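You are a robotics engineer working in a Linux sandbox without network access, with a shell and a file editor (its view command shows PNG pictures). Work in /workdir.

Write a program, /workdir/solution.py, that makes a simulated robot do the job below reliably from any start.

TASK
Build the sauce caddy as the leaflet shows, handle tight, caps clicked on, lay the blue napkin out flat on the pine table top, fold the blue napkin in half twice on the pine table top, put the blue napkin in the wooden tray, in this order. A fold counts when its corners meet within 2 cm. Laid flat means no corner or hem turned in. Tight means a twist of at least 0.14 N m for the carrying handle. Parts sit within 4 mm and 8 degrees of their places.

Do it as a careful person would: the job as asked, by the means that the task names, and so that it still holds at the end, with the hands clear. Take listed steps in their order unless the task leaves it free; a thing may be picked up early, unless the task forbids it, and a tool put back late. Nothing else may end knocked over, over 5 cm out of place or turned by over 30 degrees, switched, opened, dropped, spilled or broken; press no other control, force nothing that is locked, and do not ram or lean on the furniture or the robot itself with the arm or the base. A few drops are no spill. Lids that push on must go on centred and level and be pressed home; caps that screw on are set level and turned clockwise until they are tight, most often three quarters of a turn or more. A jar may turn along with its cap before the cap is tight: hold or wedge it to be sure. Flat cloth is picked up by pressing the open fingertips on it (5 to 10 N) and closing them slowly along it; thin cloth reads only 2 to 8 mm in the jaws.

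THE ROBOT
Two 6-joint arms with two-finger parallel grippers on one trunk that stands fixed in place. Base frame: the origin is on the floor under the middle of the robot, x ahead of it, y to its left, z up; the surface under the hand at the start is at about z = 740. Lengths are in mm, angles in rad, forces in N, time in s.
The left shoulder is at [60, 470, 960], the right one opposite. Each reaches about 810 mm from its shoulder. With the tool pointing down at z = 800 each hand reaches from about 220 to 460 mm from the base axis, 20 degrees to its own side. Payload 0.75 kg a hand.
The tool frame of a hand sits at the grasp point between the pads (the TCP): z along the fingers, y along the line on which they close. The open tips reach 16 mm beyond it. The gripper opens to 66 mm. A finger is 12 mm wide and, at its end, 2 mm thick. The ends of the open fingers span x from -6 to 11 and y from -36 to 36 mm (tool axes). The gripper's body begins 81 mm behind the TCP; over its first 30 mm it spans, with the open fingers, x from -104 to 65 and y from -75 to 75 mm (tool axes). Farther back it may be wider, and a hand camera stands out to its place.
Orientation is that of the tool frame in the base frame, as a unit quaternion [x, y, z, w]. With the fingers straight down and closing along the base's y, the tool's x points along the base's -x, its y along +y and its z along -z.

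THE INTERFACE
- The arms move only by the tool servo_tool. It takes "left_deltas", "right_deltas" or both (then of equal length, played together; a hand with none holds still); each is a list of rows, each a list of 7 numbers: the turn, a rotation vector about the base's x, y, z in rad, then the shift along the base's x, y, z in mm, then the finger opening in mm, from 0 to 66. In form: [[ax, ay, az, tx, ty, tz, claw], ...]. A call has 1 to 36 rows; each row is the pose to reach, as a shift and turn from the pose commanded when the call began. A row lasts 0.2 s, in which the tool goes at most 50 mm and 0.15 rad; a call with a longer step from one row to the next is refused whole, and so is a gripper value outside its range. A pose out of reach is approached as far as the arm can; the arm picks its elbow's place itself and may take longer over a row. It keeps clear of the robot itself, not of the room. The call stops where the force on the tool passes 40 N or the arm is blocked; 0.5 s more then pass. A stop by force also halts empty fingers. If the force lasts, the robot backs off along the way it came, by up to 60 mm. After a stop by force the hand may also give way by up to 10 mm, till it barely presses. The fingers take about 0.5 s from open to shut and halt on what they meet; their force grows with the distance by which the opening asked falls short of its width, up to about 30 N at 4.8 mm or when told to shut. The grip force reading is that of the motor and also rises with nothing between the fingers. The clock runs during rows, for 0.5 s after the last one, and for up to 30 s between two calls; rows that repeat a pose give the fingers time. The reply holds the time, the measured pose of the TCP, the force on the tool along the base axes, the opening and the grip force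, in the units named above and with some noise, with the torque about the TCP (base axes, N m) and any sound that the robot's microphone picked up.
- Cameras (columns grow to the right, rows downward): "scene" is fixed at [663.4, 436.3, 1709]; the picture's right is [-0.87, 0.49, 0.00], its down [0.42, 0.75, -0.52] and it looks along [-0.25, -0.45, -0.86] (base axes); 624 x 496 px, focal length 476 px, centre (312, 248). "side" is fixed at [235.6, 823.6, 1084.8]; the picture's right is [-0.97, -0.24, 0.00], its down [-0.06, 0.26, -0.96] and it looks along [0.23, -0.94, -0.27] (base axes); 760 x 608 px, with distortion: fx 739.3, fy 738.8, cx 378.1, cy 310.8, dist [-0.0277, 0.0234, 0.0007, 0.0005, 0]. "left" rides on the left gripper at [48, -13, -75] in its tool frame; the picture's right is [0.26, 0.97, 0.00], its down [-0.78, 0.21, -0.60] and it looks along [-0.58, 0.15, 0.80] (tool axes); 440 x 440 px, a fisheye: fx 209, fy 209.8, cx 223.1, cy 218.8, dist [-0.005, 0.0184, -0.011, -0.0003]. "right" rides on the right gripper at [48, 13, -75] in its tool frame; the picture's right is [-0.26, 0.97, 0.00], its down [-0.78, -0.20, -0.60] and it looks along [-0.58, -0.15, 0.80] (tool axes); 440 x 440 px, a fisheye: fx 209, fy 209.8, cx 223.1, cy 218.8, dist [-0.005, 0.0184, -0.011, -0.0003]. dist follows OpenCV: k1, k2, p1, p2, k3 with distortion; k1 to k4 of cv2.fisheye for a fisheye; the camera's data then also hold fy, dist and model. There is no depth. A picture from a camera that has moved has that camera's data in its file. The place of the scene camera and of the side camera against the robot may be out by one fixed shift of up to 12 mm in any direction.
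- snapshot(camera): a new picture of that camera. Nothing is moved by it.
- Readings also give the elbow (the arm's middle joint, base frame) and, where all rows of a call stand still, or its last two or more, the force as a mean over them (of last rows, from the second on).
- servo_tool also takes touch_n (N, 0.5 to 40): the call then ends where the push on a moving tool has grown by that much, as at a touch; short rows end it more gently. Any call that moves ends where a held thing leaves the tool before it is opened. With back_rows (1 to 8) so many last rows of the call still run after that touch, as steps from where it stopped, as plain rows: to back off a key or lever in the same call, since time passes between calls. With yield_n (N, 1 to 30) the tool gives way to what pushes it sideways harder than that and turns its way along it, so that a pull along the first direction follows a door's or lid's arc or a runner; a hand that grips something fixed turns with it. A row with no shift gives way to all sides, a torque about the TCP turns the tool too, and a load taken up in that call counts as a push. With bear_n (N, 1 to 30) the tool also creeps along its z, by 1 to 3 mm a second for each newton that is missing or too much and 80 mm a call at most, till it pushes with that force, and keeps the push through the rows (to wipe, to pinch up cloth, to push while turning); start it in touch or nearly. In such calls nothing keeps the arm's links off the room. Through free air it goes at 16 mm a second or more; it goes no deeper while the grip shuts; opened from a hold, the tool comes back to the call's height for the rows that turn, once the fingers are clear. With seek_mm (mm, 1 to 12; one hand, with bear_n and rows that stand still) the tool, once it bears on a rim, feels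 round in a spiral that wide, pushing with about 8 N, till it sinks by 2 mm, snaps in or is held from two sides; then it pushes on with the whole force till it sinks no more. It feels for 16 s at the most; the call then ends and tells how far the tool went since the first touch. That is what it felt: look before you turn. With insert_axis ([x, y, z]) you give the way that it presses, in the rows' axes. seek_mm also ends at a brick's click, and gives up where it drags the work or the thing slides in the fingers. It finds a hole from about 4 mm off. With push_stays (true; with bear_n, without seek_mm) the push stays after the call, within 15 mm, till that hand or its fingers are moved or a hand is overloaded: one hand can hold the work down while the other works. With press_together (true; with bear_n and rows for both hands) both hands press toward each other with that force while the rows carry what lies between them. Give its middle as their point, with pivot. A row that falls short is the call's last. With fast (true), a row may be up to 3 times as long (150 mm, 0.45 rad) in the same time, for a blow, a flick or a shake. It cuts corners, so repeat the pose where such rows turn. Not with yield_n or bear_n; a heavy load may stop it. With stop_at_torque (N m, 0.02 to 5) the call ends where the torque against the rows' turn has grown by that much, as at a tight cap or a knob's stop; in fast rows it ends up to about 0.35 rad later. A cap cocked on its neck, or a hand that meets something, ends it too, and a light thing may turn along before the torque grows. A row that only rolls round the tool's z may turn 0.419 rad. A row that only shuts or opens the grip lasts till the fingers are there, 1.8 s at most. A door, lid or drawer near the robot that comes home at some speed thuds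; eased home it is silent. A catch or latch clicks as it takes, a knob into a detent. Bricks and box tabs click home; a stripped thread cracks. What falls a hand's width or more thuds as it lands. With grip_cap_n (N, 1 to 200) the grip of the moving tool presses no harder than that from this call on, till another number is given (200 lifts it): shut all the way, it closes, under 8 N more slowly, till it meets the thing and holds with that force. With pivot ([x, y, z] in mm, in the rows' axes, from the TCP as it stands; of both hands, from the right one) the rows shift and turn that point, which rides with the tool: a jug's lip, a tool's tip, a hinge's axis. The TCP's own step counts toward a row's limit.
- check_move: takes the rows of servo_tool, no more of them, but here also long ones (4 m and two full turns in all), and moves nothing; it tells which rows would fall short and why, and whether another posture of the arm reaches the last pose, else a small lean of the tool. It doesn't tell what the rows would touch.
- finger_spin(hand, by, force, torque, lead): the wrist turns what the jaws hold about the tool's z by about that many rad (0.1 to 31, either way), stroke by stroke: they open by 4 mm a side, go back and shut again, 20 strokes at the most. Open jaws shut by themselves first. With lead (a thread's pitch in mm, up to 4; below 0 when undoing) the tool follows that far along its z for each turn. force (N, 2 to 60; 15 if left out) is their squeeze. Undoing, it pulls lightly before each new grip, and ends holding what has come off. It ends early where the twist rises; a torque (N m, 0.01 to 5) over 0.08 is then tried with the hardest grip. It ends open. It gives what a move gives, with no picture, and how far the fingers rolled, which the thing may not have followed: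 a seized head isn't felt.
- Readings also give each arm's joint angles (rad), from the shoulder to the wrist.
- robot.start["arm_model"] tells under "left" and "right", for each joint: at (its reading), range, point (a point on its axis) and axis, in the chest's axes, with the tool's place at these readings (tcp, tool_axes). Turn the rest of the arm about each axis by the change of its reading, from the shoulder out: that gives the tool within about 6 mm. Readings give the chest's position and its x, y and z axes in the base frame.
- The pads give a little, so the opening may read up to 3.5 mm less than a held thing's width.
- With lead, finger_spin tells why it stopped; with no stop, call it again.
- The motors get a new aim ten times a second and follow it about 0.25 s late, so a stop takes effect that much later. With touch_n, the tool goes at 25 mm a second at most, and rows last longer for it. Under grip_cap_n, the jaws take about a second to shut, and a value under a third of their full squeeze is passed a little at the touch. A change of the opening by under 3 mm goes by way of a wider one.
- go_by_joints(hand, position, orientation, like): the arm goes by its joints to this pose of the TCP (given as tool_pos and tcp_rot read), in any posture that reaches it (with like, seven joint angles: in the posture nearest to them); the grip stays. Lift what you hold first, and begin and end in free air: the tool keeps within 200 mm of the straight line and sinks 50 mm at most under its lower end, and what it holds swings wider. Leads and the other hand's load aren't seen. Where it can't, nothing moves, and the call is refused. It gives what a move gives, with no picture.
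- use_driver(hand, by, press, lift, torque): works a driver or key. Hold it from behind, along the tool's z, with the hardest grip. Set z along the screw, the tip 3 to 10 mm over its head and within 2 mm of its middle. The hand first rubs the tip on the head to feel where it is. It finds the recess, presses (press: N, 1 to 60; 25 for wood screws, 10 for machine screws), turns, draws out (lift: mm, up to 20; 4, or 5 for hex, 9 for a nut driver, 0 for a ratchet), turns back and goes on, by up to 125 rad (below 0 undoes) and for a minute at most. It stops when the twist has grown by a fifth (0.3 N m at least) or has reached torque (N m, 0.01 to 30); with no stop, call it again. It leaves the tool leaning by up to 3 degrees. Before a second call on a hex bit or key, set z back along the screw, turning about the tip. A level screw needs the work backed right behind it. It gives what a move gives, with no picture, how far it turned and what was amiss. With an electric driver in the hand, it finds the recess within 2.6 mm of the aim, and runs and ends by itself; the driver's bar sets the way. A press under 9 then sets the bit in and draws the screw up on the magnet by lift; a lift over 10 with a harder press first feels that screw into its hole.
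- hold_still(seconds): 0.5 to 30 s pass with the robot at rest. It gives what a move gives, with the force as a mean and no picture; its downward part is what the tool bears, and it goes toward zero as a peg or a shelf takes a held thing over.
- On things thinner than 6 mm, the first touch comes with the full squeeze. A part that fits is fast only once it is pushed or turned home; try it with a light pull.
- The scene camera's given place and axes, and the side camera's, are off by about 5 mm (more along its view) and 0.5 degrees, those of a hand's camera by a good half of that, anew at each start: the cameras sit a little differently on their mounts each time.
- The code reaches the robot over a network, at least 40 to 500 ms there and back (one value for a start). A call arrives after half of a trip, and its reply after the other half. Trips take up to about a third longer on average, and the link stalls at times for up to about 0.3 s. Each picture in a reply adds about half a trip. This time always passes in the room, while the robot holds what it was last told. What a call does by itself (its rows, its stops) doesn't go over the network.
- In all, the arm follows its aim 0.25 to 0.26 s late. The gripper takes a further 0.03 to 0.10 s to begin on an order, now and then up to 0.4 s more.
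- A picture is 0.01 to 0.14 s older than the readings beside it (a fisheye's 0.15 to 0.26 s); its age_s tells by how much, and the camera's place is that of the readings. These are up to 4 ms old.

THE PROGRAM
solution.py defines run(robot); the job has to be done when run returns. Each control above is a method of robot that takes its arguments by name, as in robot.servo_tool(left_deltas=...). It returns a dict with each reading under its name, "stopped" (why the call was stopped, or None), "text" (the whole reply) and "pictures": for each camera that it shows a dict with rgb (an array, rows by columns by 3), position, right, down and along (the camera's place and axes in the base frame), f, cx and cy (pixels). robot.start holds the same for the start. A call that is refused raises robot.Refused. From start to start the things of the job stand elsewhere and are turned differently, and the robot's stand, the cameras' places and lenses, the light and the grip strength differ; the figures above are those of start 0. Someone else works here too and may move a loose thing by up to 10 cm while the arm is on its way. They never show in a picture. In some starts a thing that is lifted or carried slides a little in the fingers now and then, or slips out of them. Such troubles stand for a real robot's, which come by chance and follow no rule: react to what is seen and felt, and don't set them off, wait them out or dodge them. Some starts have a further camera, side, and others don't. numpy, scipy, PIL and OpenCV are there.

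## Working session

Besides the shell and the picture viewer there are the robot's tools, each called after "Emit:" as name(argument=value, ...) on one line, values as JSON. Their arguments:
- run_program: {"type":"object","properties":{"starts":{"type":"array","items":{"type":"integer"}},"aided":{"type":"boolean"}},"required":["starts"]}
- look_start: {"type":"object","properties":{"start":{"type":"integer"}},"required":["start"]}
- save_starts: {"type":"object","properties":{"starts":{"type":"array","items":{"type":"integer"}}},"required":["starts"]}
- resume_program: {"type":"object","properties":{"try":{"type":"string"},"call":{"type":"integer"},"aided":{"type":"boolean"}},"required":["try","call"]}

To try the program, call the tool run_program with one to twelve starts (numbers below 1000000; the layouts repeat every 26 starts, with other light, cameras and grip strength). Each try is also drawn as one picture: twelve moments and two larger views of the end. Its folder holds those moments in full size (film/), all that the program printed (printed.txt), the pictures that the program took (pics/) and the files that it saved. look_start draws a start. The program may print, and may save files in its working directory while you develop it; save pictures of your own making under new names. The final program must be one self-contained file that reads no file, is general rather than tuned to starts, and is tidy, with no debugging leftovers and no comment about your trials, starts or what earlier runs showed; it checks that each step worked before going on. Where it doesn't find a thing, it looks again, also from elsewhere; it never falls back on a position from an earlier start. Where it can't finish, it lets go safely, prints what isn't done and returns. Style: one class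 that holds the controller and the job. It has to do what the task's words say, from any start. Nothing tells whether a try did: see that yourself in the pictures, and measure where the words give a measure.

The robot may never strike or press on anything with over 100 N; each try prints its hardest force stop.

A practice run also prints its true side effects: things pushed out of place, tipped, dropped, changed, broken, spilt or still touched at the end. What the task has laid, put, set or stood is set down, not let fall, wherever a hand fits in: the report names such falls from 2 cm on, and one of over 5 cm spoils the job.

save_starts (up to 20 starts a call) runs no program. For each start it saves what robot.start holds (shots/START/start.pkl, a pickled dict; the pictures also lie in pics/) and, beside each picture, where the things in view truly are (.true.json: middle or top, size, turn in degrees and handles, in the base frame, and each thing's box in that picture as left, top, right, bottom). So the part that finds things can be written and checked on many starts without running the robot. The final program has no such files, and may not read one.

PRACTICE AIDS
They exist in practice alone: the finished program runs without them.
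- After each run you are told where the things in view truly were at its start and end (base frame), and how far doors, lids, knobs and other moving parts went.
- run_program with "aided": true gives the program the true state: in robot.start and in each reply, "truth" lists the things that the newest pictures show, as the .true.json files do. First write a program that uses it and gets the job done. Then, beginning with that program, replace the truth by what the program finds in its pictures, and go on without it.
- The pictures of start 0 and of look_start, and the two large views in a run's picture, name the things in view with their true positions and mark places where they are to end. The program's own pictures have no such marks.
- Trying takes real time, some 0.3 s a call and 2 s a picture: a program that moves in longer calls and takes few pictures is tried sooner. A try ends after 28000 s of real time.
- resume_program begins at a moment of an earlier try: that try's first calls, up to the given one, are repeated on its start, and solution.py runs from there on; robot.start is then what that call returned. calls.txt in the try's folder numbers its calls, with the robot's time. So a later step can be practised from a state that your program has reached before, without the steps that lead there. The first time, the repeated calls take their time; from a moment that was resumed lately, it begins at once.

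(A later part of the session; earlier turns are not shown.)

```bash
cd /workdir; cat src/80_caddy.py
```

```text
    # ------------------------------------------------------------ handling parts

    def seat(self, thing):
        """Where the part belongs, on its base as that stands now."""
        return compose((thing.base.pos, thing.base.rot), (thing.offset, np.eye(3)))

    def carried(self, hand):
        load = self.arms[hand].load
        if load is None:
            return []
        return [load] + [thing for thing in self.things.values() if thing.fitted and load.kind == 'caddy']

    def follow_up(self):
        """Moves what the hands hold along with them, and fitted parts along with their bases."""
        for hand, arm in self.arms.items():
            if arm.load is not None:
                arm.load.pos, arm.load.rot = compose(self.tool(hand), arm.hold)
        for thing in self.things.values():
            if thing.fitted:
                thing.pos, thing.rot = self.seat(thing)

    def find_plate(self, views):
        """Turns the caddy's frame so that the brass plate lies toward its -y."""
        caddy = self.things['caddy']
        sides = [caddy.rot @ rot_z(k * np.pi / 2) for k in range(4)]

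        def evidence(view):
            view = self.isolate(view, caddy)
            brass, weight = np.transpose([brassiness(view, caddy.pos, rot) for rot in sides])
            return (np.clip(brass, 0, .25) - .09) * weight

        total, unseen = sum(map(evidence, views), np.zeros(4)), [0, 1, 2, 3]
        while unseen and not (total.max() > .15 and np.sort(total)[2] < .01):
            side = max(unseen, key=total.__getitem__)
            unseen.remove(side)
            places = [sides[side] @ (x, -y, z) + caddy.pos
                      for x in (-80, 0, 80) for y, z in ((170, 150), (200, 190), (230, 250))]
            for view in self.look_at(sides[side] @ (0, -68, 14) + caddy.pos, places):
                total += 3 * evidence(view)
        caddy.rot = sides[total.argmax()]

    def pick(self, hand, thing, tilt):
        """Takes a part up from the table; tells whether it is in the hand."""
        arm, width = self.arms[hand], grasp_of(thing)[2]
        self.park(OTHER[hand])
        cost, heading = self.best_grasp(hand, thing, (thing.pos, thing.rot), tilt, min(OPEN, width + 22))
        planned = thing.pos

        def grasp():
            return grasp_on(thing, (thing.pos, thing.rot), heading, tilt)

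        arm.gap = OPEN
        self.travel(hand, raised(grasp(), HOVER))
        for height in (20, 0):
            if not self.recheck([self.look(hand)], thing):
                thing.pos = None
            if thing.pos is None or norm(thing.pos - planned) > 12:
                self.move(hand, self.overhead(hand, self.tool(hand), TABLE + 200))
                return False
            arm.gap = min(OPEN, width + 22)
            self.settle(hand, raised(grasp(), height), 1.5 + height / 8)
        self.grip(hand, 0.)
        if abs(self.gap(hand) + 2 - width) > 6:
            self.let_go(hand)
            return False
        pos, rot = compose(invert(self.tool(hand)), (thing.pos, thing.rot))
        middle = pos + rot[:, 2] * grasp_of(thing)[0]
        arm.load, arm.hold = thing, (pos - middle * (0, 1, 0), rot)
        self.move(hand, raised(self.tool(hand), HOVER), speed=.5, rest=2)
        return self.check_hold(hand, self.look(hand))

    def check_hold(self, hand, view):
        """Measures how the part lies in the fingers; tells whether it is still there."""
        arm = self.arms[hand]
        thing, tool = arm.load, (view.hand.pos, view.hand.rot)
        if self.gap(hand) < grasp_of(thing)[2] / 2:
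            self.let_go(hand, OPEN)
            thing.pos = None
            return False
        fits = []
        for bonus, sigma, reaches in ((.08, [.007, .01, 0, .5, .2, .5], (5, 3, 2, 2)),
                                      (0, [.02, .05, 0, 1.5, .2, 2], (14, 9, 5, 3, 2, 2))):
            thing.pos, thing.rot = compose(tool, arm.hold)
            pads = (thing.pos + thing.rot[:, 2] * grasp_of(thing)[0], tool[1])
            fits.append((self.measure([view], thing, sigma, pads, reaches) + bonus, thing.pos, thing.rot))
        arm.hold = compose(invert(tool), max(fits, key=lambda fit: fit[0])[1:])
        self.follow_up()
        return True

    def let_go(self, hand, play=14):
        """Opens the fingers till they are free, and lifts the hand off."""
        self.arms[hand].load = None
        for _ in range(3):
            self.grip(hand, min(OPEN, self.gap(hand) + play))
            if self.reading[hand + '_gripper_force'] < 2:
                break
        clear = self.overhead(hand, self.tool(hand), self.tool(hand)[0][2] + HOVER)
        if self.move(hand, clear, speed=.4, rest=2)['stopped']:
            self.move(hand, clear, speed=.4, rest=2)

    def holding_at(self, hand, pos, rot):
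        """The tool's pose, near to this rotation, at which its load stands upright at pos."""
        offset, within = self.arms[hand].hold
        axis = rot @ within[:, 2]
        rot = turn(unit(np.cross(axis, UP)) * np.arccos(np.clip(axis[2], -1, 1))) @ rot
        return pos - rot @ offset, rot

    def held_tilt(self, hand):
        axis = self.arms[hand].hold[1][:, 2]
        return np.arctan2(-axis[0], -axis[2])

    def bring(self, hand, pose, height):
        """Carries the load to above a pose; gives the tool's rotation for setting it down."""
        thing, tilt = self.arms[hand].load, self.held_tilt(hand)
        _, heading = self.best_grasp(hand, thing, pose, tilt, self.gap(hand) + 12, self.mates(thing, pose))
        rot = grasp_on(thing, pose, heading, tilt)[1]
        self.travel(hand, self.holding_at(hand, pose[0] + UP * height, rot), speed=.8)
        return rot

    def press(self, hand, force, rows, **options):
        return self.stay([hand], rows, bear_n=force, insert_axis=[0, 0, -1], **options)

    def lower(self, hand, pos):
        """Lowers the load to a place, or until it bears on something; gives the height that is left."""
        thing = self.arms[hand].load
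        for _ in range(3):
            before = thing.pos[2]
            self.move(hand, self.holding_at(hand, pos, self.tool(hand)[1]), speed=.15, rest=1, touch_n=9)
            if thing.pos[2] < pos[2] + 1.5 or thing.pos[2] > before - 2:
                break
        return thing.pos[2] - pos[2]

    def set_down(self, hand, pos):
        """Stands the load on the table; a cap may be set on its rim, and then rights itself."""
        arm, thing, tilt = self.arms[hand], self.arms[hand].load, self.held_tilt(hand)
        if thing.kind == 'cap' and thing.fall:
            spare, pads = tilt - np.clip(tilt, *CAP_TILTS), np.array(grasp_of(thing)[1])
            arm.hold = compose((pads - rot_y(-spare) @ pads, rot_y(-spare)), arm.hold)
            pos = pos + UP * 9 * np.sin(min(abs(spare) * 1.5, 1.5))
        rot = self.bring(hand, (pos, np.eye(3)), 30)
        if self.check_hold(hand, self.look(hand)):
            self.settle(hand, self.holding_at(hand, pos + UP * 10, rot), 2.)
            self.lower(hand, pos)
            self.let_go(hand, 50 if thing.fall else 22)
            thing.pos, thing.rot, thing.fall = None if thing.fall else pos, np.eye(3), 0.

    def offer_up(self, hand, thing, height):
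        """Brings the held part to just above its seat, by sight; tells whether it is still held."""
        caddy = self.things['caddy']
        for _ in range(4):
            planned = self.seat(thing)
            rot = self.bring(hand, planned, height + 25)
            for extra, tolerance in ((7, 2.5), (0, 1.1)):
                view = self.look(hand)
                if not self.check_hold(hand, view):
                    return False
                if not self.recheck([view], caddy) and extra:
                    self.locate(caddy)
                    if norm(self.seat(thing)[0] - planned[0]) < 10:
                        self.bring(hand, planned, height + 25)
                if norm(self.seat(thing)[0] - planned[0]) >= 10:
                    break
                target = self.seat(thing)[0] + UP * (height + extra)
                self.settle(hand, self.holding_at(hand, target, rot), tolerance, 6)
            else:
                return True
        raise RuntimeError('the caddy does not stay in its place')

    def engage(self, hand, thing, rim, home):
        """Slips the held part past the rim of its seat, down to home; tells whether it went in."""
        for attempt in range(4):
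            if not self.offer_up(hand, thing, rim + 5):
                return False
            target = self.seat(thing)[0] + UP * home
            if self.lower(hand, target) > .6 * (rim - home) and attempt:
                self.press(hand, 4, 8, seek_mm=5)
            if thing.pos[2] - target[2] < .6 * (rim - home):
                return True
        raise RuntimeError(f'the {thing.name} does not go onto its seat')

    def roll(self, hand, centre, angle, **options):
        """Turns the upright hand about the vertical through a point."""
        pos, rot = self.tool(hand)
        return self.move(hand, *[(at_height(centre, pos[2]), pointing(bearing(-rot[:, 0]) + part))
                                 for part in np.linspace(0, angle, 5)[1:]], **options)

    def screw_on(self, hand, handle):
        """Turns the handle home stroke by stroke, bearing down so that the caddy can't turn along."""
        if not self.engage(hand, handle, 12, 3):
            return False
        for _ in range(10):
            self.press(hand, 14, 6)
            stroke = np.clip(SIDE[hand] * self.joints(hand)[5] + 2.3, .1, 4.8)
            tight = False
            if self.roll(hand, self.tool(hand)[0], -stroke, bear_n=14, stop_at_torque=.24)['stopped']:
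                for _ in range(3):
                    self.send({hand: [(np.zeros(3), rot_z(-.04 * min(row, 4))) for row in range(1, 7)]},
                              bear_n=16)
                    tight = self.reading[hand + '_moment'][2] > .26
                    if tight:
                        break
            self.press(hand, 1, 6)
            self.arms[hand].load, handle.fitted = None, True
            self.grip(hand, 50.)
            if tight:
                return True
            self.recheck([self.look(hand)], self.things['caddy'])
            self.roll(hand, handle.pos, 2.5 - SIDE[hand] * self.joints(hand)[5])
            heading = bearing(-self.tool(hand)[1][:, 0])
            self.settle(hand, grasp_on(handle, (handle.pos, np.eye(3)), heading, 0))
            self.grip(hand, 0.)
            if self.gap(hand) < 20:
                self.let_go(hand)
                return False
        raise RuntimeError('the handle does not come tight')

    def put_in_well(self, hand, thing):
        return self.engage(hand, thing, BOX['caddy'][2] - WELL_FLOOR, 0)

    def click_on(self, hand, cap):
        """Presses the cap onto its bottle until it is heard to snap."""
        snaps = self.snaps
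        for _ in range(3):
            if not self.engage(hand, cap, 11, 2):
                return False
            for force in (18, 25, 30):
                if self.snaps == snaps:
                    self.press(hand, force, 8)
            self.press(hand, 1, 8)
            if self.snaps > snaps:
                return True
        raise RuntimeError(f'the {cap.name} does not click on')

    def seated(self, hand, thing):
        """Lets go of a part, and tells whether it is then seen on its seat; a cap was heard to be."""
        thing.fitted = True
        self.let_go(hand, 10)
        view = self.look(hand)
        self.recheck([view], self.things['caddy'])
        return thing.kind == 'cap' or (
            self.measure([view], thing, [.01, .01, 0, 1, 1, 1], reaches=(4, 3, 2)) > .25
            and norm(thing.pos - self.seat(thing)[0]) < 4)

    def route(self, thing):
        """The hand and tilt to take a part with, and where to stand it for the other hand, if need be."""
        here = {hand: self.grasp_costs(hand, thing, (thing.pos, thing.rot), 22) for hand in HANDS}
        there = {hand: self.grasp_costs(hand, thing, self.seat(thing), 10) for hand in HANDS}
        if thing.kind == 'handle':
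            there = {hand: np.where(TILTS == 0, cost, np.inf) for hand, cost in there.items()}
        options = [((here[hand] + there[hand]).min(), hand, TILTS[(here[hand] + there[hand]).argmin()], None)
                   for hand in HANDS]
        last = min(HANDS, key=lambda hand: there[hand].min())
        for first in HANDS:
            if min(option[0] for option in options) > here[first].min() + there[last].min() + 2:
                spots = self.free_spots(thing)
                far = np.maximum(norm(spots - SHOULDER[last]), norm(spots - SHOULDER[first]) - 110)
                for spot in spots[np.argsort(far.clip(520) + norm(spots - thing.pos) / 20)[:20]]:
                    pose = (spot, np.eye(3))
                    onward = self.grasp_costs(last, thing, pose, 22, [TILTS[there[last].argmin()]])[0]
                    cost = here[first] + self.grasp_costs(first, thing, pose, 22) + onward + there[last].min()
                    brink = ramp(spot[0] - self.things['table'].pos[0] + BOX['table'][0], 110, 40)
                    options.append((cost.min() + 1 + brink, first, TILTS[cost.argmin()], spot))
        return self.cheapest(options, thing)

    def way_up(self, thing):
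        """The hand and tilt to take a fallen part with, and where to stand it up."""
        tilts = np.outer((1, -1), thing.fall - np.arange(-.6, 1.01, .1)).ravel()
        standing = tilts.clip(*CAP_TILTS) if thing.kind == 'cap' else tilts
        options, spots = [], self.free_spots(thing)
        for hand in HANDS:
            here = (self.grasp_costs(hand, thing, (thing.pos, thing.rot), 22, tilts)
                    + 8 * ramp(abs(tilts - standing), .6, 1.4))
            best = np.argsort(here)[:6]
            for spot in spots[np.argsort(abs(norm(spots - SHOULDER[hand]) - 500)
                                         + norm(spots - thing.pos) / 4 + abs(spots[:, 0] - 450) / 2)[:24:2]]:
                cost = here[best] + self.grasp_costs(hand, thing, (spot, np.eye(3)), 22, standing[best])
                options.append((cost.min(), hand, tilts[best[cost.argmin()]], spot))
        return self.cheapest(options, thing)

    @staticmethod
    def cheapest(options, thing):
        cost, *plan = min(options, key=lambda option: option[0])
        if not np.isfinite(cost):
            raise RuntimeError(f'no hand can get at the {thing.name}')
        return plan

    def room_for(self, thing, places):
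        others = [other for other in self.things.values() if other is not thing and not other.fitted]
        return np.minimum(room_among(others, places), KDTree(self.heap[:, :2]).query(places[..., :2])[0])

    def free_spots(self, thing):
        """Places on the table with room all round."""
        spots = grid(self.things['table'].pos, BOX['table'][0] - 65, BOX['table'][1], 25)
        return spots[self.room_for(thing, spots) > 50]

    def fit(self, thing, join):
        """Gets a part onto its seat, trying again until it is seen to sit there."""
        for _ in range(10):
            if thing.pos is None:
                self.locate(thing)
            hand, tilt, spot = self.way_up(thing) if thing.fall else self.route(thing)
            if not self.pick(hand, thing, tilt):
                continue
            if spot is not None:
                self.set_down(hand, spot)
            elif join(hand, thing) and self.seated(hand, thing):
                return
            else:
                thing.fitted, thing.pos = False, None
        raise RuntimeError(f'the {thing.name} would not go on')

    def nearer(self, hand):
        """Where to draw the load along the table first, as the stretched arm can't raise much."""
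        thing = self.arms[hand].load
        ways = np.linspace(thing.pos, grid(at_height(thing.pos, TABLE), 210, 210, 15), 12)
        room = self.room_for(thing, ways)
        ends = ways[-1][room.min(0) >= np.minimum(room[0] - 1, 100)]
        return ends[(norm((ends - SHOULDER[hand])[:, :2]).clip(420) + norm(ends - thing.pos) / 10).argmin()]

    def make_room(self):
        """Carries the empty caddy by its handle to where it is out of the napkin's way."""
        caddy, handle, table = (self.things[name] for name in ('caddy', 'handle', 'table'))
        hand, arm = 'left', self.arms['left']
        for _ in range(3):
            spots = grid(table.pos, *BOX['table'][:2], 10)
            cost = norm((spots - (380, self.bench[1] + 480, TABLE)) * (.5, 1, 0))
            pos = spots[(cost + 3 * np.maximum(135 - self.room_for(caddy, spots), 0)).argmin()]
            if caddy.pos[1] > pos[1] - 70:
                return
            heading = bearing(caddy.pos + pos - 2 * SHOULDER[hand])
            self.park(OTHER[hand])
            arm.gap = 55.
            self.travel(hand, raised(grasp_on(handle, (handle.pos, np.eye(3)), heading, 0), HOVER))
            self.recheck([self.look(hand)], caddy)
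            for height in (40, 0):
                self.settle(hand, raised(grasp_on(handle, (handle.pos, np.eye(3)), heading, 0), height), 2.)
            self.grip(hand, 0.)
            if self.gap(hand) > 20:
                arm.load, arm.hold = caddy, compose(invert(self.tool(hand)), (caddy.pos, caddy.rot))
                self.move(hand, self.holding_at(hand, self.nearer(hand) + UP * 6, pointing(heading)), speed=.3)
                self.move(hand, self.holding_at(hand, at_height(caddy.pos, TABLE + 35), pointing(heading)), speed=.3)
                self.travel(hand, self.holding_at(hand, pos + UP * 35, pointing(heading)), speed=.5)
                self.settle(hand, self.holding_at(hand, pos + UP * 10, pointing(heading)), 3.)
                self.lower(hand, pos)
            self.let_go(hand, 20)
            caddy.pos, caddy.rot = at_height(caddy.pos, TABLE), rot_z(bearing(caddy.rot[:, 0]))
            if not self.recheck([self.look(hand)], caddy):
                self.locate(caddy)

    def build_caddy(self):
        """Fits the parts in the leaflet's three steps; one that gives trouble is tried again later."""
        for kinds, join in ((['handle'], self.screw_on), (['salt', 'bottle'], self.put_in_well),
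                            (['cap'], self.click_on)):
            parts = [thing for thing in self.things.values() if thing.kind in kinds]
            for _ in range(2):
                parts = [part for part in parts if part.fitted or not self.attempt(self.fit, part, join)]
            if parts:
                raise RuntimeError('not fitted: ' + ', '.join(part.name for part in parts))
            if 'handle' in kinds:
                self.attempt(self.make_room)
```

```bash
cd /workdir; cat src/30_room.py src/50_motion.py src/70_planning.py
```

```text
# ---------------------------------------------------------------- room to move

def hand_spheres(hand, gap):
    """Spheres (x, y, z, radius) that cover the gripper, in the tool frame."""
    spheres = [(-12, 0, -112, 34), (-75, 0, -116, 28), (-97, 0, -116, 28), (0, 0, -150, 42),
               (0, 0, -200, 45), (53, -13 * SIDE[hand], -84, 17), (20, 0, -92, 16)]
    spheres += [(x, y * half, -90, 19) for x, half in ((0, 62), (-22, 40)) for y in np.linspace(-1, 1, 7)]
    for z, y, radius, xs in ((12, 1, 4, (0, 7)), (0, 4.5, 5, (-3, 3, 8)), (-14, 8.5, 7, (-6, 8)),
                             (-29, 14, 11, (-9, 12)), (-48, 17, 13, (-13, 16)), (-66, 17, 13, (-14, 14))):
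        spheres += [(x, side * (gap / 2 + y), z, radius) for x in xs for side in (-1, 1)]
    return np.array(spheres, float)


def thing_spheres(thing):
    if thing.kind == 'caddy':
        return np.c_[grid(UP * 22, 50, 50, 25), np.full(25, 22)]
    return np.array([(0, 0, z, radius) for radius, low, high in CYLINDERS[thing.kind]
                     for z in np.linspace(low + radius, max(low + radius, high - radius / 2), 4)])


def block_distance(excess):
    return norm(np.maximum(excess, 0)) + np.minimum(excess.max(-1), 0)


def distance_to(thing, points):
    local = (points - thing.pos) @ thing.rot
    x, y, z = np.moveaxis(local, -1, 0)
    if thing.kind == 'table':
        return BOX['table'][0] - x
    if thing.kind == 'leaflet':
        face = (z * LEAFLET_LEAN - x * LEAFLET_HEIGHT) / np.hypot(LEAFLET_LEAN, LEAFLET_HEIGHT)
        depth = np.max([face, x - LEAFLET_DEPTH, z - LEAFLET_HEIGHT], 0)
        return block_distance(np.stack([depth, abs(y) - LEAFLET_HALF], -1)) - 8
    if thing.kind == 'tray':
        half, _, top = BOX['tray']
        return block_distance(np.stack([abs(np.maximum(abs(x), abs(y)) - half + 3) - 3, z - top], -1))
    if thing.kind == 'caddy':
        return block_distance(abs(local) - BOX['caddy'])
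    return np.min([block_distance(np.stack([np.hypot(x, y) - radius, np.maximum(low - z, z - high)], -1))
                   for radius, low, high in CYLINDERS[thing.kind]], 0)


def room_among(things, points):
    """How far places on the table are from its edges and from the things."""
    return np.min([(BOX['table'] - abs(points - thing.pos))[..., :2].min(-1) - 10 if thing.kind == 'table'
                   else distance_to(thing, points + UP * 10) for thing in things if thing.pos is not None], 0)


def hull_points(thing):
    if thing.kind in BOX:
        local = np.vstack([grid(UP * z, 1, 1, .5) for z in (0, 1)]) * BOX[thing.kind]
    else:
        local = np.vstack([ring(radius, z, 12) for radius, z in PROFILE[thing.kind]])
    return local @ thing.rot.T + thing.pos


def raised(pose, height):
    return pose[0] + UP * height, pose[1]


def pinch_pose(point, rot):
    """The tool's pose with its fingertips on the table."""
    return at_height(point, TABLE + 5 * abs(rot[2, 0])) - rot @ FINGERTIP, rot


def grasp_of(thing):
    return (FALLEN_GRASP if thing.fall else GRASP)[thing.kind]


def grasp_on(thing, pose, heading, tilt):
    """The tool's pose for gripping a round thing that has this pose."""
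    height, between_pads, _ = grasp_of(thing)
    rot = pointing(heading, tilt)
    return compose(pose, (UP * height - rot @ between_pads, rot))


class Job:
    """Controls the robot and does the job. A step that can't be done raises RuntimeError."""

    def __init__(self, robot):
        self.robot = robot
        self.reading = dict(robot.start)
        self.snaps = self.steps_done = 0
        self.things = {}
        self.heap = np.zeros((0, 3))
        self.bench = self.napkin = None
        self.crease, self.rumples = np.inf, 0.
        self.cameras = {}
        self.arms = {}
        for name, picture in robot.start['pictures'].items():
            camera = self.cameras[name] = Record(pine=None, mount=self.camera_pose(picture))
            if name in HANDS:
                camera.mount = compose(invert(self.read_pose(name)), camera.mount)
                camera.error = unknown([.006] * 3 + [3, 3, 6])
                self.arms[name] = Record(
                    error=unknown([.025, .02, .02, .06, .04, .05, 5, 5, 5]), gap=OPEN, load=None,
                    play=np.radians([.08, .5, .4, .15, .25, .1]), slack=np.zeros(6))
            else:
                camera.error = unknown([.009] * 3 + [8, 8, 12])

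    # ------------------------------------------------------------ moving

    def call(self, control, **arguments):
        reply = getattr(self.robot, control)(**arguments)
        self.reading.update(reply)
        self.snaps += any(line.startswith('heard') and 'snap' in line for line in reply['text'].split('\n'))
        self.follow_up()
        return reply

    def read_pose(self, hand):
        return (np.array(self.reading[hand + '_tool_pos'], float),
                Rotation.from_quat(self.reading[hand + '_tcp_rot']).as_matrix())

    def gap(self, hand):
        return self.reading[hand + '_finger_gap']

    def joints(self, hand):
        return inverse(hand, *self.read_pose(hand), self.reading[hand + '_joint angles'][4])

    def joints_for(self, hand, pose, roll=0.):
        error = self.arms[hand].error.value
        return inverse(hand, pose[0] - error[6:], pose[1], roll) - error[:6]

    def tool(self, hand, joints=None):
        """Where the tool truly is, now or at these joint readings."""
        error = self.arms[hand].error.value
        pos, rot = forward(hand, (self.joints(hand) if joints is None else joints) + error[:6])
        return pos + error[6:], rot

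    def send(self, steps, **options):
        """Plays (shift, turn) steps, counted from the present command, in calls of legal size."""
        still = (np.zeros(3), np.eye(3))
        rows = {hand: [still] for hand in steps}
        for row in zip(*steps.values()):
            count = 1 + int(max(max(norm(pos - done[-1][0]) / 49.5,
                                    norm(turn_vector(rot @ done[-1][1].T)) / .148)
                                for (pos, rot), done in zip(row, rows.values())))
            for step, done in zip(row, rows.values()):
                done += between(done[-1], step, count)
        for first in range(0, max(map(len, rows.values())) - 1, 36):
            reply = self.call('servo_tool', **options, **{
                hand + '_deltas': [np.r_[turn_vector(rot @ done[first][1].T), pos - done[first][0],
                                         self.arms[hand].gap].tolist()
                                   for pos, rot in done[first + 1:first + 37]]
                for hand, done in rows.items()})
            if reply['stopped'] or 'out of reach' in reply['text']:
                return {**reply, 'stopped': reply['stopped'] or 'out of reach'}
        return reply

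    def stay(self, hands, rows, **options):
        return self.send({hand: [(np.zeros(3), np.eye(3))] * rows for hand in hands}, **options)

    def grip(self, hand, gap, **options):
        self.arms[hand].gap = gap
        return self.stay([hand], 4, **options)

    def slide_fingers(self, hands, gap, drifts=None, **options):
        """Opens or shuts the fingers slowly; for each mm that they shut, a hand turns and shifts by its drift."""
        for _ in range(4):
            count = int(max(abs(gap - self.gap(hand)) for hand in hands) / 4) + 2
            rows = {}
            for hand in hands:
                gaps = np.clip([*np.linspace(self.gap(hand), gap, count), gap, gap], 0, OPEN)
                moves = np.outer(gaps[0] - gaps[1:], drifts[hand] if drifts else np.zeros(6))
                rows[hand + '_deltas'] = np.c_[moves, gaps[:-1]].tolist()
                self.arms[hand].gap = gap
            reply = self.call('servo_tool', **rows, **options)
            if not reply['stopped'] and all(abs(self.gap(hand) - gap) < 10 for hand in hands):
                break

    def follow(self, tracks, speed=1., rest=0, **options):
        """Moves along tracks of joint angles, leading each joint by the lag that weight and friction cause."""
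        poses = [[forward(hand, q) for q in track] for hand, track in tracks.items()]
        lengths = np.max([[max(norm(b[0] - a[0]) / 36, norm(turn_vector(b[1] @ a[1].T)) / .11)
                           for a, b in zip(way, way[1:])] for way in poses], 0)
        marks = np.r_[0, np.cumsum(lengths + 1e-6)]
        time = np.linspace(0, 1, int(marks[-1] / speed) + 3)[1:]
        eased = marks[-1] * (time - .1 * np.sin(2 * np.pi * time) - .025 * np.sin(4 * np.pi * time))
        steps, before = {}, {}
        for hand, track in tracks.items():
            arm = self.arms[hand]
            before[hand], last, steps[hand] = arm.slack, track[0], []
            start = forward(hand, last - sag(last) + arm.slack * arm.play)
            for q in np.transpose([np.interp(eased, marks, joint) for joint in np.transpose(track)]):
                arm.slack = np.clip(arm.slack + (q - last) / .0015, -1, 1)
                pos, rot = forward(hand, q - sag(q) + arm.slack * arm.play)
                steps[hand].append((pos - start[0], rot @ start[1].T))
                last = q
            steps[hand] += steps[hand][-1:] * rest
        reply = self.send(steps, **options)
        if not (reply['stopped'] or options) and marks[-1] < 5:
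            for hand, track in tracks.items():
                arm = self.arms[hand]
                reversal = (arm.slack - before[hand]) * (abs(track[-1] - track[0]) > .02)
                short = np.clip(track[-1] - self.joints(hand), -.012, .012)
                arm.play = np.clip(arm.play + .07 * reversal * short, 0, .022)
        return reply

    def line(self, hand, poses, start=None):
        """The track that leads straight from pose to pose."""
        track = [self.joints(hand) if start is None else start]
        for a, b in zip([self.tool(hand, track[0]), *poses], poses):
            for pose in between(a, b, 12):
                track.append(self.joints_for(hand, pose, track[-1][3]))
        return track

    def swing(self, hand, pose):
        """The track on which all joints turn evenly to a pose."""
        return list(np.linspace(self.joints(hand), self.joints_for(hand, pose), 25))

    def move(self, hand, *poses, **options):
        return self.follow({hand: self.line(hand, poses)}, **options)

    def settle(self, hand, pose, tolerance=1.5, tries=4):
        """Moves to a pose, and on until the soft arm has really got there."""
        for _ in range(tries):
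            pos, rot = self.tool(hand)
            if (norm((pose[0] - pos) * (1, 1, .4)) < tolerance
                    and norm(turn_vector(pose[1] @ rot.T)) < .015 * tolerance):
                return True
            if self.move(hand, pose, speed=.5, rest=1)['stopped']:
                break
        return False

    def empty_hands(self):
        return [hand for hand in HANDS if self.arms[hand].gap > 0]

    def rest_pose(self, hand):
        return np.array([290., 600. * SIDE[hand], 1060.]), pointing(.3 * SIDE[hand])

    # ------------------------------------------------------------ planning

    def arm_spheres(self, hand, track, gap=None):
        """Spheres that cover the arm and its load, for each set of joint angles."""
        arm = self.arms[hand]
        body = hand_spheres(hand, self.gap(hand) if gap is None else gap)
        for thing in self.carried(hand) if gap is None else ():
            pos, rot = compose(invert(self.tool(hand)), (thing.pos, thing.rot))
            spheres = thing_spheres(thing)
            body = np.vstack([body, np.c_[spheres[:, :3] @ rot.T + pos, spheres[:, 3]]])
        centres = []
        for q in track:
            elbow, wrist, rot = arm_frames(hand, q + arm.error.value[:6])
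            centres.append(np.vstack([(body[:, :3] + UP * HAND_LENGTH) @ rot.T + wrist,
                                      np.linspace(elbow, wrist, 6)]))
        return np.array(centres) + arm.error.value[6:], np.r_[body[:, 3], [48] * 6]

    def clearance(self, hand, track, gap=None, ignore=()):
        """How far the arm keeps from everything; given a gap, as if empty and the other parked."""
        centres, radii = self.arm_spheres(hand, track, gap)
        room = centres[..., 2] - TABLE + np.where(radii < 8, 30, 0)
        room = np.minimum(room, norm((centres - SHOULDER[hand])[..., :2]) - 90
                          + 3 * np.maximum(centres[..., 2] - SHOULDER[hand][2], 0))
        room = np.minimum(room, block_distance(centres[..., ::2] - STAND))
        skipped = [thing.name for thing in (*ignore, *self.carried(hand))]
        for thing in self.things.values():
            if thing.pos is not None and thing.name not in skipped:
                room = np.minimum(room, distance_to(thing, centres))
        if len(self.heap):
            room = np.minimum(room, KDTree(self.heap).query(centres, distance_upper_bound=120)[0] - 4)
        if gap is None:
            others, sizes = self.arm_spheres(OTHER[hand], [self.joints(OTHER[hand])])
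            for centre, size in zip(others[0][sizes > 10], sizes[sizes > 10]):
                room = np.minimum(room, norm(centres - centre) - size - 10)
        return (room - radii).min(1)

    def apart(self, tracks):
        """How far the arms keep from each other on tracks that they follow together."""
        if len(tracks) < 2:
            return np.inf
        (a, size_a), (b, size_b) = [self.arm_spheres(hand, track[::-2], OPEN) for hand, track in tracks.items()]
        return (norm(a[:, :, None] - b[:, None]) - size_a[:, None] - size_b).min()

    def swing_to(self, poses, **options):
        """Swings one arm or both to their poses, on a way as wide as keeps them apart."""
        direct = {hand: self.swing(hand, pose) for hand, pose in poses.items()}
        bow = np.outer(np.sin(np.linspace(0, np.pi, 25)).clip(0) ** .7, np.eye(6)[0])
        choices = [{hand: list(track - width * bow) for hand, track in direct.items()} for width in (0, .1, .2, .3)]
        self.follow(max(choices, key=lambda tracks: min(round(self.apart(tracks), 0), 40)), **options)

    def awkwardness(self, hand, poses, gap, headroom=0., ignore=()):
        """A cost for each pose, which is come at from above; infinite where it can't be taken."""
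        joints = np.array([[self.joints_for(hand, raised(pose, height))
                            for height in np.linspace(0, headroom, 3 if headroom else 1)]
                           for pose in poses])
        cost = np.full(len(poses), np.inf)
        fine = within_limits(joints).all(1)
        if fine.any():
            q = joints[fine]
            room = self.clearance(hand, q.reshape(-1, 6), gap, ignore).reshape(len(q), -1).min(1)
            cost[fine] = (np.where(room > 1, 4 * np.exp(-room.clip(0) / 8), np.inf)
                          + 1.5 * ramp(q[:, :, 2].min(1), 1.1, .5) ** 2 + 1.5 * ramp(abs(q[:, 0, 4]), .6, 0) ** 2
                          + ramp(q[:, 0, 1], 1.1, 1.2) + .3 * q[:, 0, 3] ** 2 + .04 * q[:, 0, 5] ** 2)
        return cost

    def overhead(self, hand, pose, z):
        """The pose raised to a height, and drawn in as far as the arm's reach demands."""
        pos = at_height(pose[0], max(z, pose[0][2]))
        least_bend = JOINT_LOW[2] - .05 + .4 * ramp(pos[2] - pose[0][2], 60, 120)
        for _ in range(20):
            if self.joints_for(hand, (pos, pose[1]))[2] > least_bend:
                break
            pos = pos + 12 * unit((SHOULDER[hand] - pos) * (1, 1, 0))
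        return pos, pose[1]

    def travel(self, hand, pose, speed=1.):
        for _ in range(4):
            self.follow({hand: self.way_to(hand, pose)}, speed, rest=2)
            if norm(self.tool(hand)[0] - pose[0]) < 30:
                return
        raise RuntimeError(f'the {hand} arm does not get to where it is sent')

    def way_to(self, hand, pose):
        """A track to a pose in free air that keeps clear of everything."""
        ways = []
        for z in (0, 880, 920, 960, 1000, 1050, 1100, 1160):
            track = self.line(hand, [self.overhead(hand, self.tool(hand), z)])
            top = self.joints_for(hand, self.overhead(hand, pose, z))
            track += list(np.linspace(track[-1], top, 30)) + self.line(hand, [pose], top)
            room = self.clearance(hand, track)
            ways.append((min(room[12:44].min(), 30), -z, track))
            if ways[-1][0] == 30:
                break
        return max(ways)[2]

    def park(self, hand):
        if norm(self.tool(hand)[0] - self.rest_pose(hand)[0]) > 40:
            self.travel(hand, self.rest_pose(hand))

    def best_grasp(self, hand, thing, pose, tilt, gap, ignore=()):
        """The cost and heading of the best grasp at this tilt, were the thing at this pose."""
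        headings = bearing((pose[0] - SHOULDER[hand]) @ pose[1]) * (pose[1][2, 2] > .9) + np.arange(24) * np.pi / 12
        cost = self.awkwardness(hand, [grasp_on(thing, pose, heading, tilt) for heading in headings],
                                gap, HOVER, [thing, *ignore])
        return cost.min(), headings[cost.argmin()]

    def grasp_costs(self, hand, thing, pose, play, tilts=TILTS):
        gap = min(OPEN, grasp_of(thing)[2] + play)
        return np.array([self.best_grasp(hand, thing, pose, tilt, gap, self.mates(thing, pose))[0]
                         + (.5 if tilt >= 0 else 1.5) * abs(tilt) for tilt in tilts])

    def mates(self, thing, pose):
        """The part that the thing is joined to, if the pose is its seat."""
        return [thing.base] if norm(pose[0] - self.seat(thing)[0]) < 1 else []

    def viewpoint(self, target, places):
        """The hand and pose, with the camera at one of the places, from which to see a point best."""
        options = []
        for hand in self.empty_hands():
            poses, penalties = [], []
            for place, heading, tilt in product(places, np.arange(12) * np.pi / 6, (0, .35, .7)):
                rot = pointing(heading, tilt)
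                off_axis = np.arccos(unit(target - place) @ rot[:, 2])
                if off_axis < .3 or (off_axis < .75 and -.3 < unit(target - place) @ rot[:, 0] < .05):
                    poses.append((place - rot @ self.cameras[hand].mount[0], rot))
                    penalties.append(off_axis + norm(target - place) / 300
                                     + norm(place - self.tool(hand)[0]) / 1500)
            if poses:
                cost = self.awkwardness(hand, [raised(pose, -20) for pose in poses], OPEN, 20) + penalties
                options.append((cost.min(), hand, poses[cost.argmin()]))
        cost, hand, pose = min(options, default=(np.inf, None, None))
        return (hand, pose) if np.isfinite(cost) else None

    def look_at(self, target, places):
        """The views of a point from the best of the places: one, or none if no hand gets there."""
        found = self.viewpoint(target, places)
        if not found:
            return []
        hand, pose = found
        self.park(OTHER[hand])
        self.arms[hand].gap = OPEN
        self.travel(hand, pose)
        return [self.look(hand)]
```

```bash
cd /workdir/runs/094_start36 2>/dev/null || ls /workdir/runs | tail -14; pwd; ls; sed -n 268,290p calls.txt | cut -c1-220; grep -n -E "^ *6[0-6][0-9]\." printed.txt log.txt 2>/dev/null | cut -c1-260 | head -60
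```

```text
/workdir/runs/094_start36
calls.txt
film
film.png
log.txt
pics
printed.txt
rec.pkl
solution.py
states.pkl
top_0286.png
top_0307.png
top_0332.png
top_0345.png
top_0357.png
top_0389.png
top_0401.png
top_0414.png
top_0474.png
top_0487.png
top_0535.png
top_0563.png
268 622.2 s servo_tool
269 624.4 s servo_tool
270 624.8 s snapshot
271 629.4 s servo_tool
272 629.7 s snapshot
273 631.4 s servo_tool
274 631.7 s snapshot
275 633.4 s servo_tool
276 635.3 s servo_tool
277 637.7 s servo_tool
278 640.0 s servo_tool
279 641.8 s servo_tool
280 644.0 s servo_tool
281 644.3 s snapshot
282 647.4 s servo_tool
283 652.3 s servo_tool
284 652.6 s snapshot
285 653.0 s snapshot
286 653.5 s snapshot
287 660.0 s servo_tool
288 662.2 s servo_tool
289 664.4 s servo_tool
290 664.9 s snapshot
```

```bash
cd /workdir; sed -n 312,345p src/85_napkin.py; cat dev/hooks.py; cat dev/f1.py; cat dev/f2.py; cat dev/ov.py
```

```text
        closing = {hand: self.tool(hand)[1][:, 1] for hand in spots}
        drifts = {hand: np.r_[0, 0, 0, P['drift'] * y * np.sign(y @ spots[hand].across)]
                  for hand, y in closing.items()}
        self.slide_fingers(spots, max(spot.stroke for spot in spots.values()), drifts, **bearing_down(6))
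        return True

    def smooth_hem(self, outline, hem):
        """Strokes the corners of a hem flat, though they be turned in, and pulls it toward the bench."""
        corners = {hand: corner_of(quadrangle(outline), hem, LEFT * SIDE[hand]) for hand in HANDS}
        if not self.stroke({hand: stroke_spot(corner, np.clip(2 * norm(outline - corner.pos).min() + 12, 34, 64))
                            for hand, corner in corners.items()}):
            return
        pull = (self.bench - self.napkin) @ hem
        if pull > 18:
            self.say('PULL', pull)
            self.lead({hand: [(self.fingertips(hand) + hem * (pull - 8), self.tool(hand)[1])] for hand in HANDS},
                      .3, **bearing_down(4))
        self.lift(HANDS, 80)

    def smooth(self, outline):
        """Smooths the near hem and the far one, until the napkin lies on the bench; gives its outline then."""
        hem = FAR if self.napkin[0] < self.bench[0] - 15 else -FAR
        for count in range(4):
            self.smooth_hem(outline, hem)
            outline, hem = self.view_napkin(), -hem
            if area(outline) < .75 * NAPKIN ** 2 or count and abs(self.napkin[0] - self.bench[0]) < 25:
                break
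        return outline

    def lay_flat(self):
        """Takes the napkin up and lays it out anew until it lies flat; gives its outline."""
        self.crease, before, tolerance = np.inf, 0., 13.5
        for attempt in range(18):
            outline, turn_over = self.view_napkin(), None
np.set_printoptions(precision=2,suppress=True,linewidth=200)
TNAME={'caddy':'sauce caddy','salt':'salt shaker','handle':'carrying handle','tray':'wooden tray','table':'pine table top','leaflet':'leaflet',**{f'{c} bottle':f'{c} squeeze bottle' for c in SAUCES},**{f'{c} cap':f'{c} nozzle cap' for c in SAUCES}}
class DevJob(Job):
    logfile='log.txt'
    def __init__(s,robot):
        s.T={t['name']:t for t in robot.start.get('truth',[])};s.views=[]
        super().__init__(robot)
    def say(s,*a):
        with open(s.logfile,'a') as f: print('%d t%.0f'%(s.robot.n,s.reading['t']),*a,file=f)
    def dump(s):
        return {k:v for k,v in vars(s).items() if k not in('robot','reading','views','things','arms','logfile') and not callable(v)}|dict(
          things={n:{k:(v.name if k=='base' and v else v) for k,v in vars(t).items() if k not in('pose','unknowns')} for n,t in s.things.items()},
          arms={h:{k:(v.name if k=='load' and v else v) for k,v in vars(a).items()} for h,a in s.arms.items()})
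    @classmethod
    def restore(c,robot,run,n):
        f=open(f'/workdir/runs/{run}/states.pkl','rb')
        while True:
            m,d=pickle.load(f)
            if m==n:break
        s=c.__new__(c);s.robot=robot;robot.n=n;s.reading=dict(robot.start);vars(s).update(d)
        s.things={k:Record(**{'fall':0.,**t}) for k,t in d['things'].items()};s.arms={h:Record(**a) for h,a in d['arms'].items()}
        for t in s.things.values():t.base=s.things.get(t.base)
        for a in s.arms.values():a.load=s.things.get(a.load)
        return s
    def keep(s):
        if s.logfile=='log.txt':
            with open('states.pkl','ab') as f:pickle.dump((s.robot.n,s.dump()),f)
    def call(s,control,**k):
        s.keep()
        r=super().call(control,**k)
        s.T.update({t['name']:t for t in r.get('truth',[])})
        x=[l.replace('; the commanded pose is now the measured one','')[:150] for l in r['text'].split('\n') if l and not l.startswith(('left_','right_','chest','t:','stops so far','left joints','right joints'))]
        if control!='snapshot' and (x or r['stopped']): s.say('  <',control,{a:b for a,b in k.items() if 'deltas' not in a and a!='insert_axis'},'STOP' if r['stopped'] else '',x)
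        return r
    def truth(s,name): return s.T.get(TNAME.get(name,name))
    def tr(s,name):
        t=s.truth(name)
        return t and '[T %s z%s tilt %s yaw %s]'%(t['centre'][:2],t['foot_top_z'],t.get('tilt'),t['yaw'])
    def measure(s,views,thing,*a,**k):
        p=thing.pos;r=super().measure(views,thing,*a,**k)
        if len(views)<6 and k.get('reaches')!=(12,7,4,2) and not(len(a)>2 and a[2][0]==5):s.say('  measure',thing.name,thing.pos.round(1),'d',(thing.pos-p).round(1),'axis',np.degrees(thing.rot[:2,2]).round(1),'share %.2f'%r,s.tr(thing.name) or '')
        return r
    def settle(s,hand,pose,*a,**k):
        n=s.robot.n;r=super().settle(hand,pose,*a,**k);p,R=s.tool(hand)
        s.say('  settle',s.robot.n-n,(p-pose[0]).round(1),np.degrees(turn_vector(R@pose[1].T)).round(1));return r
    def press(s,hand,*a,**k):
        p=s.tool(hand)[0];r=super().press(hand,*a,**k);L=s.arms[hand].load
        s.say('  press',a,k,'moved',(s.tool(hand)[0]-p).round(1),'F',s.reading[hand+'_ft_force'],'gap',s.gap(hand),'load-seat',(L.pos-s.seat(L)[0]).round(1) if L is not None and L.base is not None else '');return r
def _short(x):
    if isinstance(x,Record):return getattr(x,'name','rec')
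    if isinstance(x,np.ndarray):return str(x.round(1).tolist()) if x.size<13 and x.shape!=(3,3) else 'arr'
    if isinstance(x,(list,tuple)):return '('+','.join(map(_short,x[:6]))+')'
    if isinstance(x,dict):return '{'+','.join(f'{k}:{_short(v)}' for k,v in x.items())+'}'
    if isinstance(x,float):return '%.2f'%x
    return getattr(x,'__name__',str(x))
def _trace(name):
    import functools
    def f(s,*a,**k):
        s.say('>',name,_short(a));r=getattr(Job,name)(s,*a,**k)
        if r is not None:s.say('=',name,_short(r),'gaps',s.gap('left'),s.gap('right'))
        return r
    if hasattr(Job,name):setattr(DevJob,name,functools.wraps(getattr(Job,name))(f))
for _n in open('/workdir/dev/traced.txt').read().split():_trace(_n)
def pairs(t):
    C=np.array(t['own_corners']);return [(f'{a}{b}',int(round(norm(C[a]-C[b])))) for a in range(4) for b in range(a) if norm(C[a]-C[b])<70]
def _draw(s,tag,vs,o,marks=()):
    t=s.truth('blue napkin');c=np.array([420.,0,TABLE+2]) if o is None else (o.min(0)+o.max(0))/2
    s.say('NAP',tag,*([np.array(t['own_corners']).astype(int).tolist(),'open',round(100*t.get('lies_open',0)),t.get('top_z'),pairs(t)] if t else []))
    P=grid(c,220,220,1).reshape(441,441,3).transpose(1,0,2)[::-1,::-1]
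    acc=0;W=0
    for v in vs:
        px=project(v,P);w=(sample(v.free,px)*(sample(np.maximum(v.maps['cloth'],v.maps['bare']),px)+.01)*v.focal[0]/norm(P-v.pos)*abs(unit(P-v.pos)[...,2]))**8+1e-25
        acc=acc+w[...,None]*sample(v.smooth,px)/s.cameras[v.name].pine*(200,160,105);W=W+w[...,None]
    im=np.ascontiguousarray((255*np.clip(acc/W,0,1)**.8).astype(np.uint8)[...,::-1])
    uv=lambda p:(220-(np.asarray(p,float)-c)[...,1::-1])
    if o is not None:
        dots(im,uv(o[::4]),1,(0,255,255),4)
        K=corners_of(o);s.say('   area %.0f'%area(o)**.5,[(*k.pos[:2].astype(int).tolist(),int(np.degrees(k.angle)),int(k.blunt)) for k in K])
        for k in K:dots(im,uv(k.pos),1,(0,160,0),20)
    if t:
        for i,p in enumerate(t['own_corners']):dots(im,uv(p),1,(0,0,255),14);cv2.putText(im,str(i),tuple((uv(p)+4).astype(int).tolist()),0,.45,(0,0,255))
    for m in marks:dots(im,uv(m),1,(255,255,255),24)
    cv2.putText(im,f'{s.robot.n} {tag} {c[:2].astype(int)}',(3,14),0,.5,(0,0,0))
    if s.logfile=='log.txt':cv2.imwrite('top_%04d.png'%s.robot.n,im)
    return im
DevJob.draw=_draw
def dots(im,uv,sc,col,r=7):
    for u in np.reshape(uv,(-1,2)):
        if np.abs(u).max()<2000:cv2.circle(im,tuple((((u+.5)*sc-.5)*8).astype(int).tolist()),r,col,-1,cv2.LINE_AA,3)
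def _hang(s,tag):
    s.look('side' if 'side' in s.cameras else 'scene');t=s.truth('blue napkin')
    s.say('HANG',tag,*([np.array(t['own_corners']).astype(int).tolist(),pairs(t)] if t else []),'tips',s.fingertips('left').round(),s.fingertips('right').round(),'span %.1f'%norm(s.fingertips('left')-s.fingertips('right')),'Fy',s.reading['left_ft_force'][1],s.reading['right_ft_force'][1],'g',s.gap('left'),s.gap('right'))
DevJob.hang=_hang
def _hang2(s,tag):
    _hang(s,tag)
    if tag=='off':s.look('left');s.say('CLOSE',['left'])
DevJob.hang=_hang2
"""fold 1 details, y mirrored so that + is inward; relative to the still corner"""
import sys,glob,re,numpy as np
f=lambda a:' '.join('(%s)'%','.join('%d'%x for x in p) for p in np.round(np.atleast_2d(a)))
for r in sys.argv[1:]:
 for d in sorted(glob.glob(f'/workdir/runs/{int(r):03d}_start*'),key=lambda d:int(d.split('start')[1])):
    step='';o=['','']
    for l in open(d+'/log.txt'):
        if m:=re.search(r'STEP (\w+)',l):
            step=m[1];ix=np.argsort(C[:,0]);near=sorted(ix[:2],key=lambda i:-C[i,1]);far=sorted(ix[2:],key=lambda i:-C[i,1]);V=C;o=['','']
        elif m:=re.search(r'^(\d+) .*(?:HANG|NAP) (\w+) (\[\[.*?\]\])',l):
            C=np.array(eval(m[3]),float);t=re.search(r'tips \[(.*?)\] \[(.*?)\].* g (.*)',l)
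            if step=='fold_across' and t:
                for k,s in enumerate((-1,1)):
                    T=np.array(t[k+1].split(),float);O=C[near[k]]*(1,1,0)+(0,0,740);M=(1,s,1)
                    if m[2]=='held':o[k]+=' bite'+f(((V[far[k]]-T)*(1,-s,1))[:2])
                    if m[2]=='down':o[k]+=' T'+f((T-O)*M)
                    if m[2] in('down','open','wiped','off','smoothed'):o[k]+=' '+m[2]+f((C[far[k]]-O)*M)
            if step=='fold_across' and m[2]=='view' and 'off' in o[0]:
                for k in(0,1):print(d[15:17],d[23:],'LR'[k],o[k],'z1',C[near[k],2]-740)
                o=['','']
"""fold 2 details: corners as [still low, still top, moved (was top), moved (was low)]"""
import sys,glob,re,numpy as np
f=lambda a:' '.join('(%s)'%','.join('%d'%x for x in p) for p in np.round(np.atleast_2d(a)))
for r in sys.argv[1:]:
 for d in sorted(glob.glob(f'/workdir/runs/{int(r):03d}_start*'),key=lambda d:int(d.split('start')[1])):
    step='';order=None
    for l in open(d+'/log.txt'):
        if m:=re.search(r'STEP (\w+)',l):
            step=m[1]
            if step=='fold_across':low=set(np.argsort(C[:,0])[:2])
            if step=='fold_along':print('==',d[14:],l.split()[-1])
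        elif m:=re.search(r'^(\d+) .*(?:HANG|NAP) (\w+) (\[\[.*?\]\])',l):
            C=np.array(eval(m[3]),float);t=re.search(r'tips \[(.*?)\] \[(.*?)\].* g (.*)',l)
            if step=='fold_along' and m[2]!='swivelled':
                if order is None:
                    ix=np.argsort(C[:,0]);order=sorted(ix[:2],key=lambda i:i not in low)+sorted(ix[2:],key=lambda i:i in low);O=C[order[0]]*(1,1,0)+(0,0,740)
                if m[2] in('view','lying','down','open','off','brushed','mended') and (m[2]!='view' or norm>100):print('  ',m[2].ljust(5),f(C[order]-O),t and '| '+f(np.array([t[1].split(),t[2].split()],float)-O)+' g'+t[3] or '')
            norm=np.ptp(C[:,0])
        elif step=='fold_along' and (m:=re.search(r"(LANDED|SHUT) {'left': (\[.*?\])|(AIM left.*?)dip",l)):print('      ',m[3] or m[1]+m[2],end='\n' if m[1]=='SHUT' else '')
import sys,glob,re,numpy as np
for d in sorted(glob.glob(f'/workdir/runs/{int(sys.argv[1]):03d}_start*'),key=lambda d:int(d.split('start')[1])):
    o=d[23:]+': ';step=''
    for l in open(d+'/log.txt'):
        t=re.match(r'(\d+) t(\d+)',l)
        if m:=re.search(r'VAR (\w)',l):o+=m[1]
        if 'BUILT' in l:o+=f' built@{t[2]}'
        if m:=re.search(r'STEP (\w+)',l):step=m[1];o+=f'\n     {step[5:]}@{t[2]}#{t[1]}'
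        if m:=re.search(r'NAP (\w+) (\[\[.*?\]\]) open (\d+)',l):
            C=np.array(eval(m[2]),float);D=np.sort(np.linalg.norm(C[:,None]-C,axis=2),1)
            o+=' '+(m[3]+'%' if not step else 'e%d'%(D[:,1].max() if D.max()>240 else D.max()))
        if m:=re.search(r'UNTIDY (\S+) (\S+)',l):o+=f' [{m[1]} {m[2]}]'*(not o.endswith(']'))
        if m:=re.search(r'LYING (\S+)',l):o+=' ly%.2f'%float(m[1])
        if 'LOST' in l:o+=' LOST'
        if '> mend' in l:o+=' mend'
        if '> shake_out' in l:o+=' \n   shake'*bool(step)+' T';step=''
        if '> spread' in l:o+=' S';step=''
        if '> smooth_hem' in l:o+=' h'
        if 'STOP' in l and 'leaves' in l or 'left the' in l:o+=' SLIP'
        if 'END' in l:o+=' end@'+t[2]+' real '+l.split()[-3]
    print(o)
```

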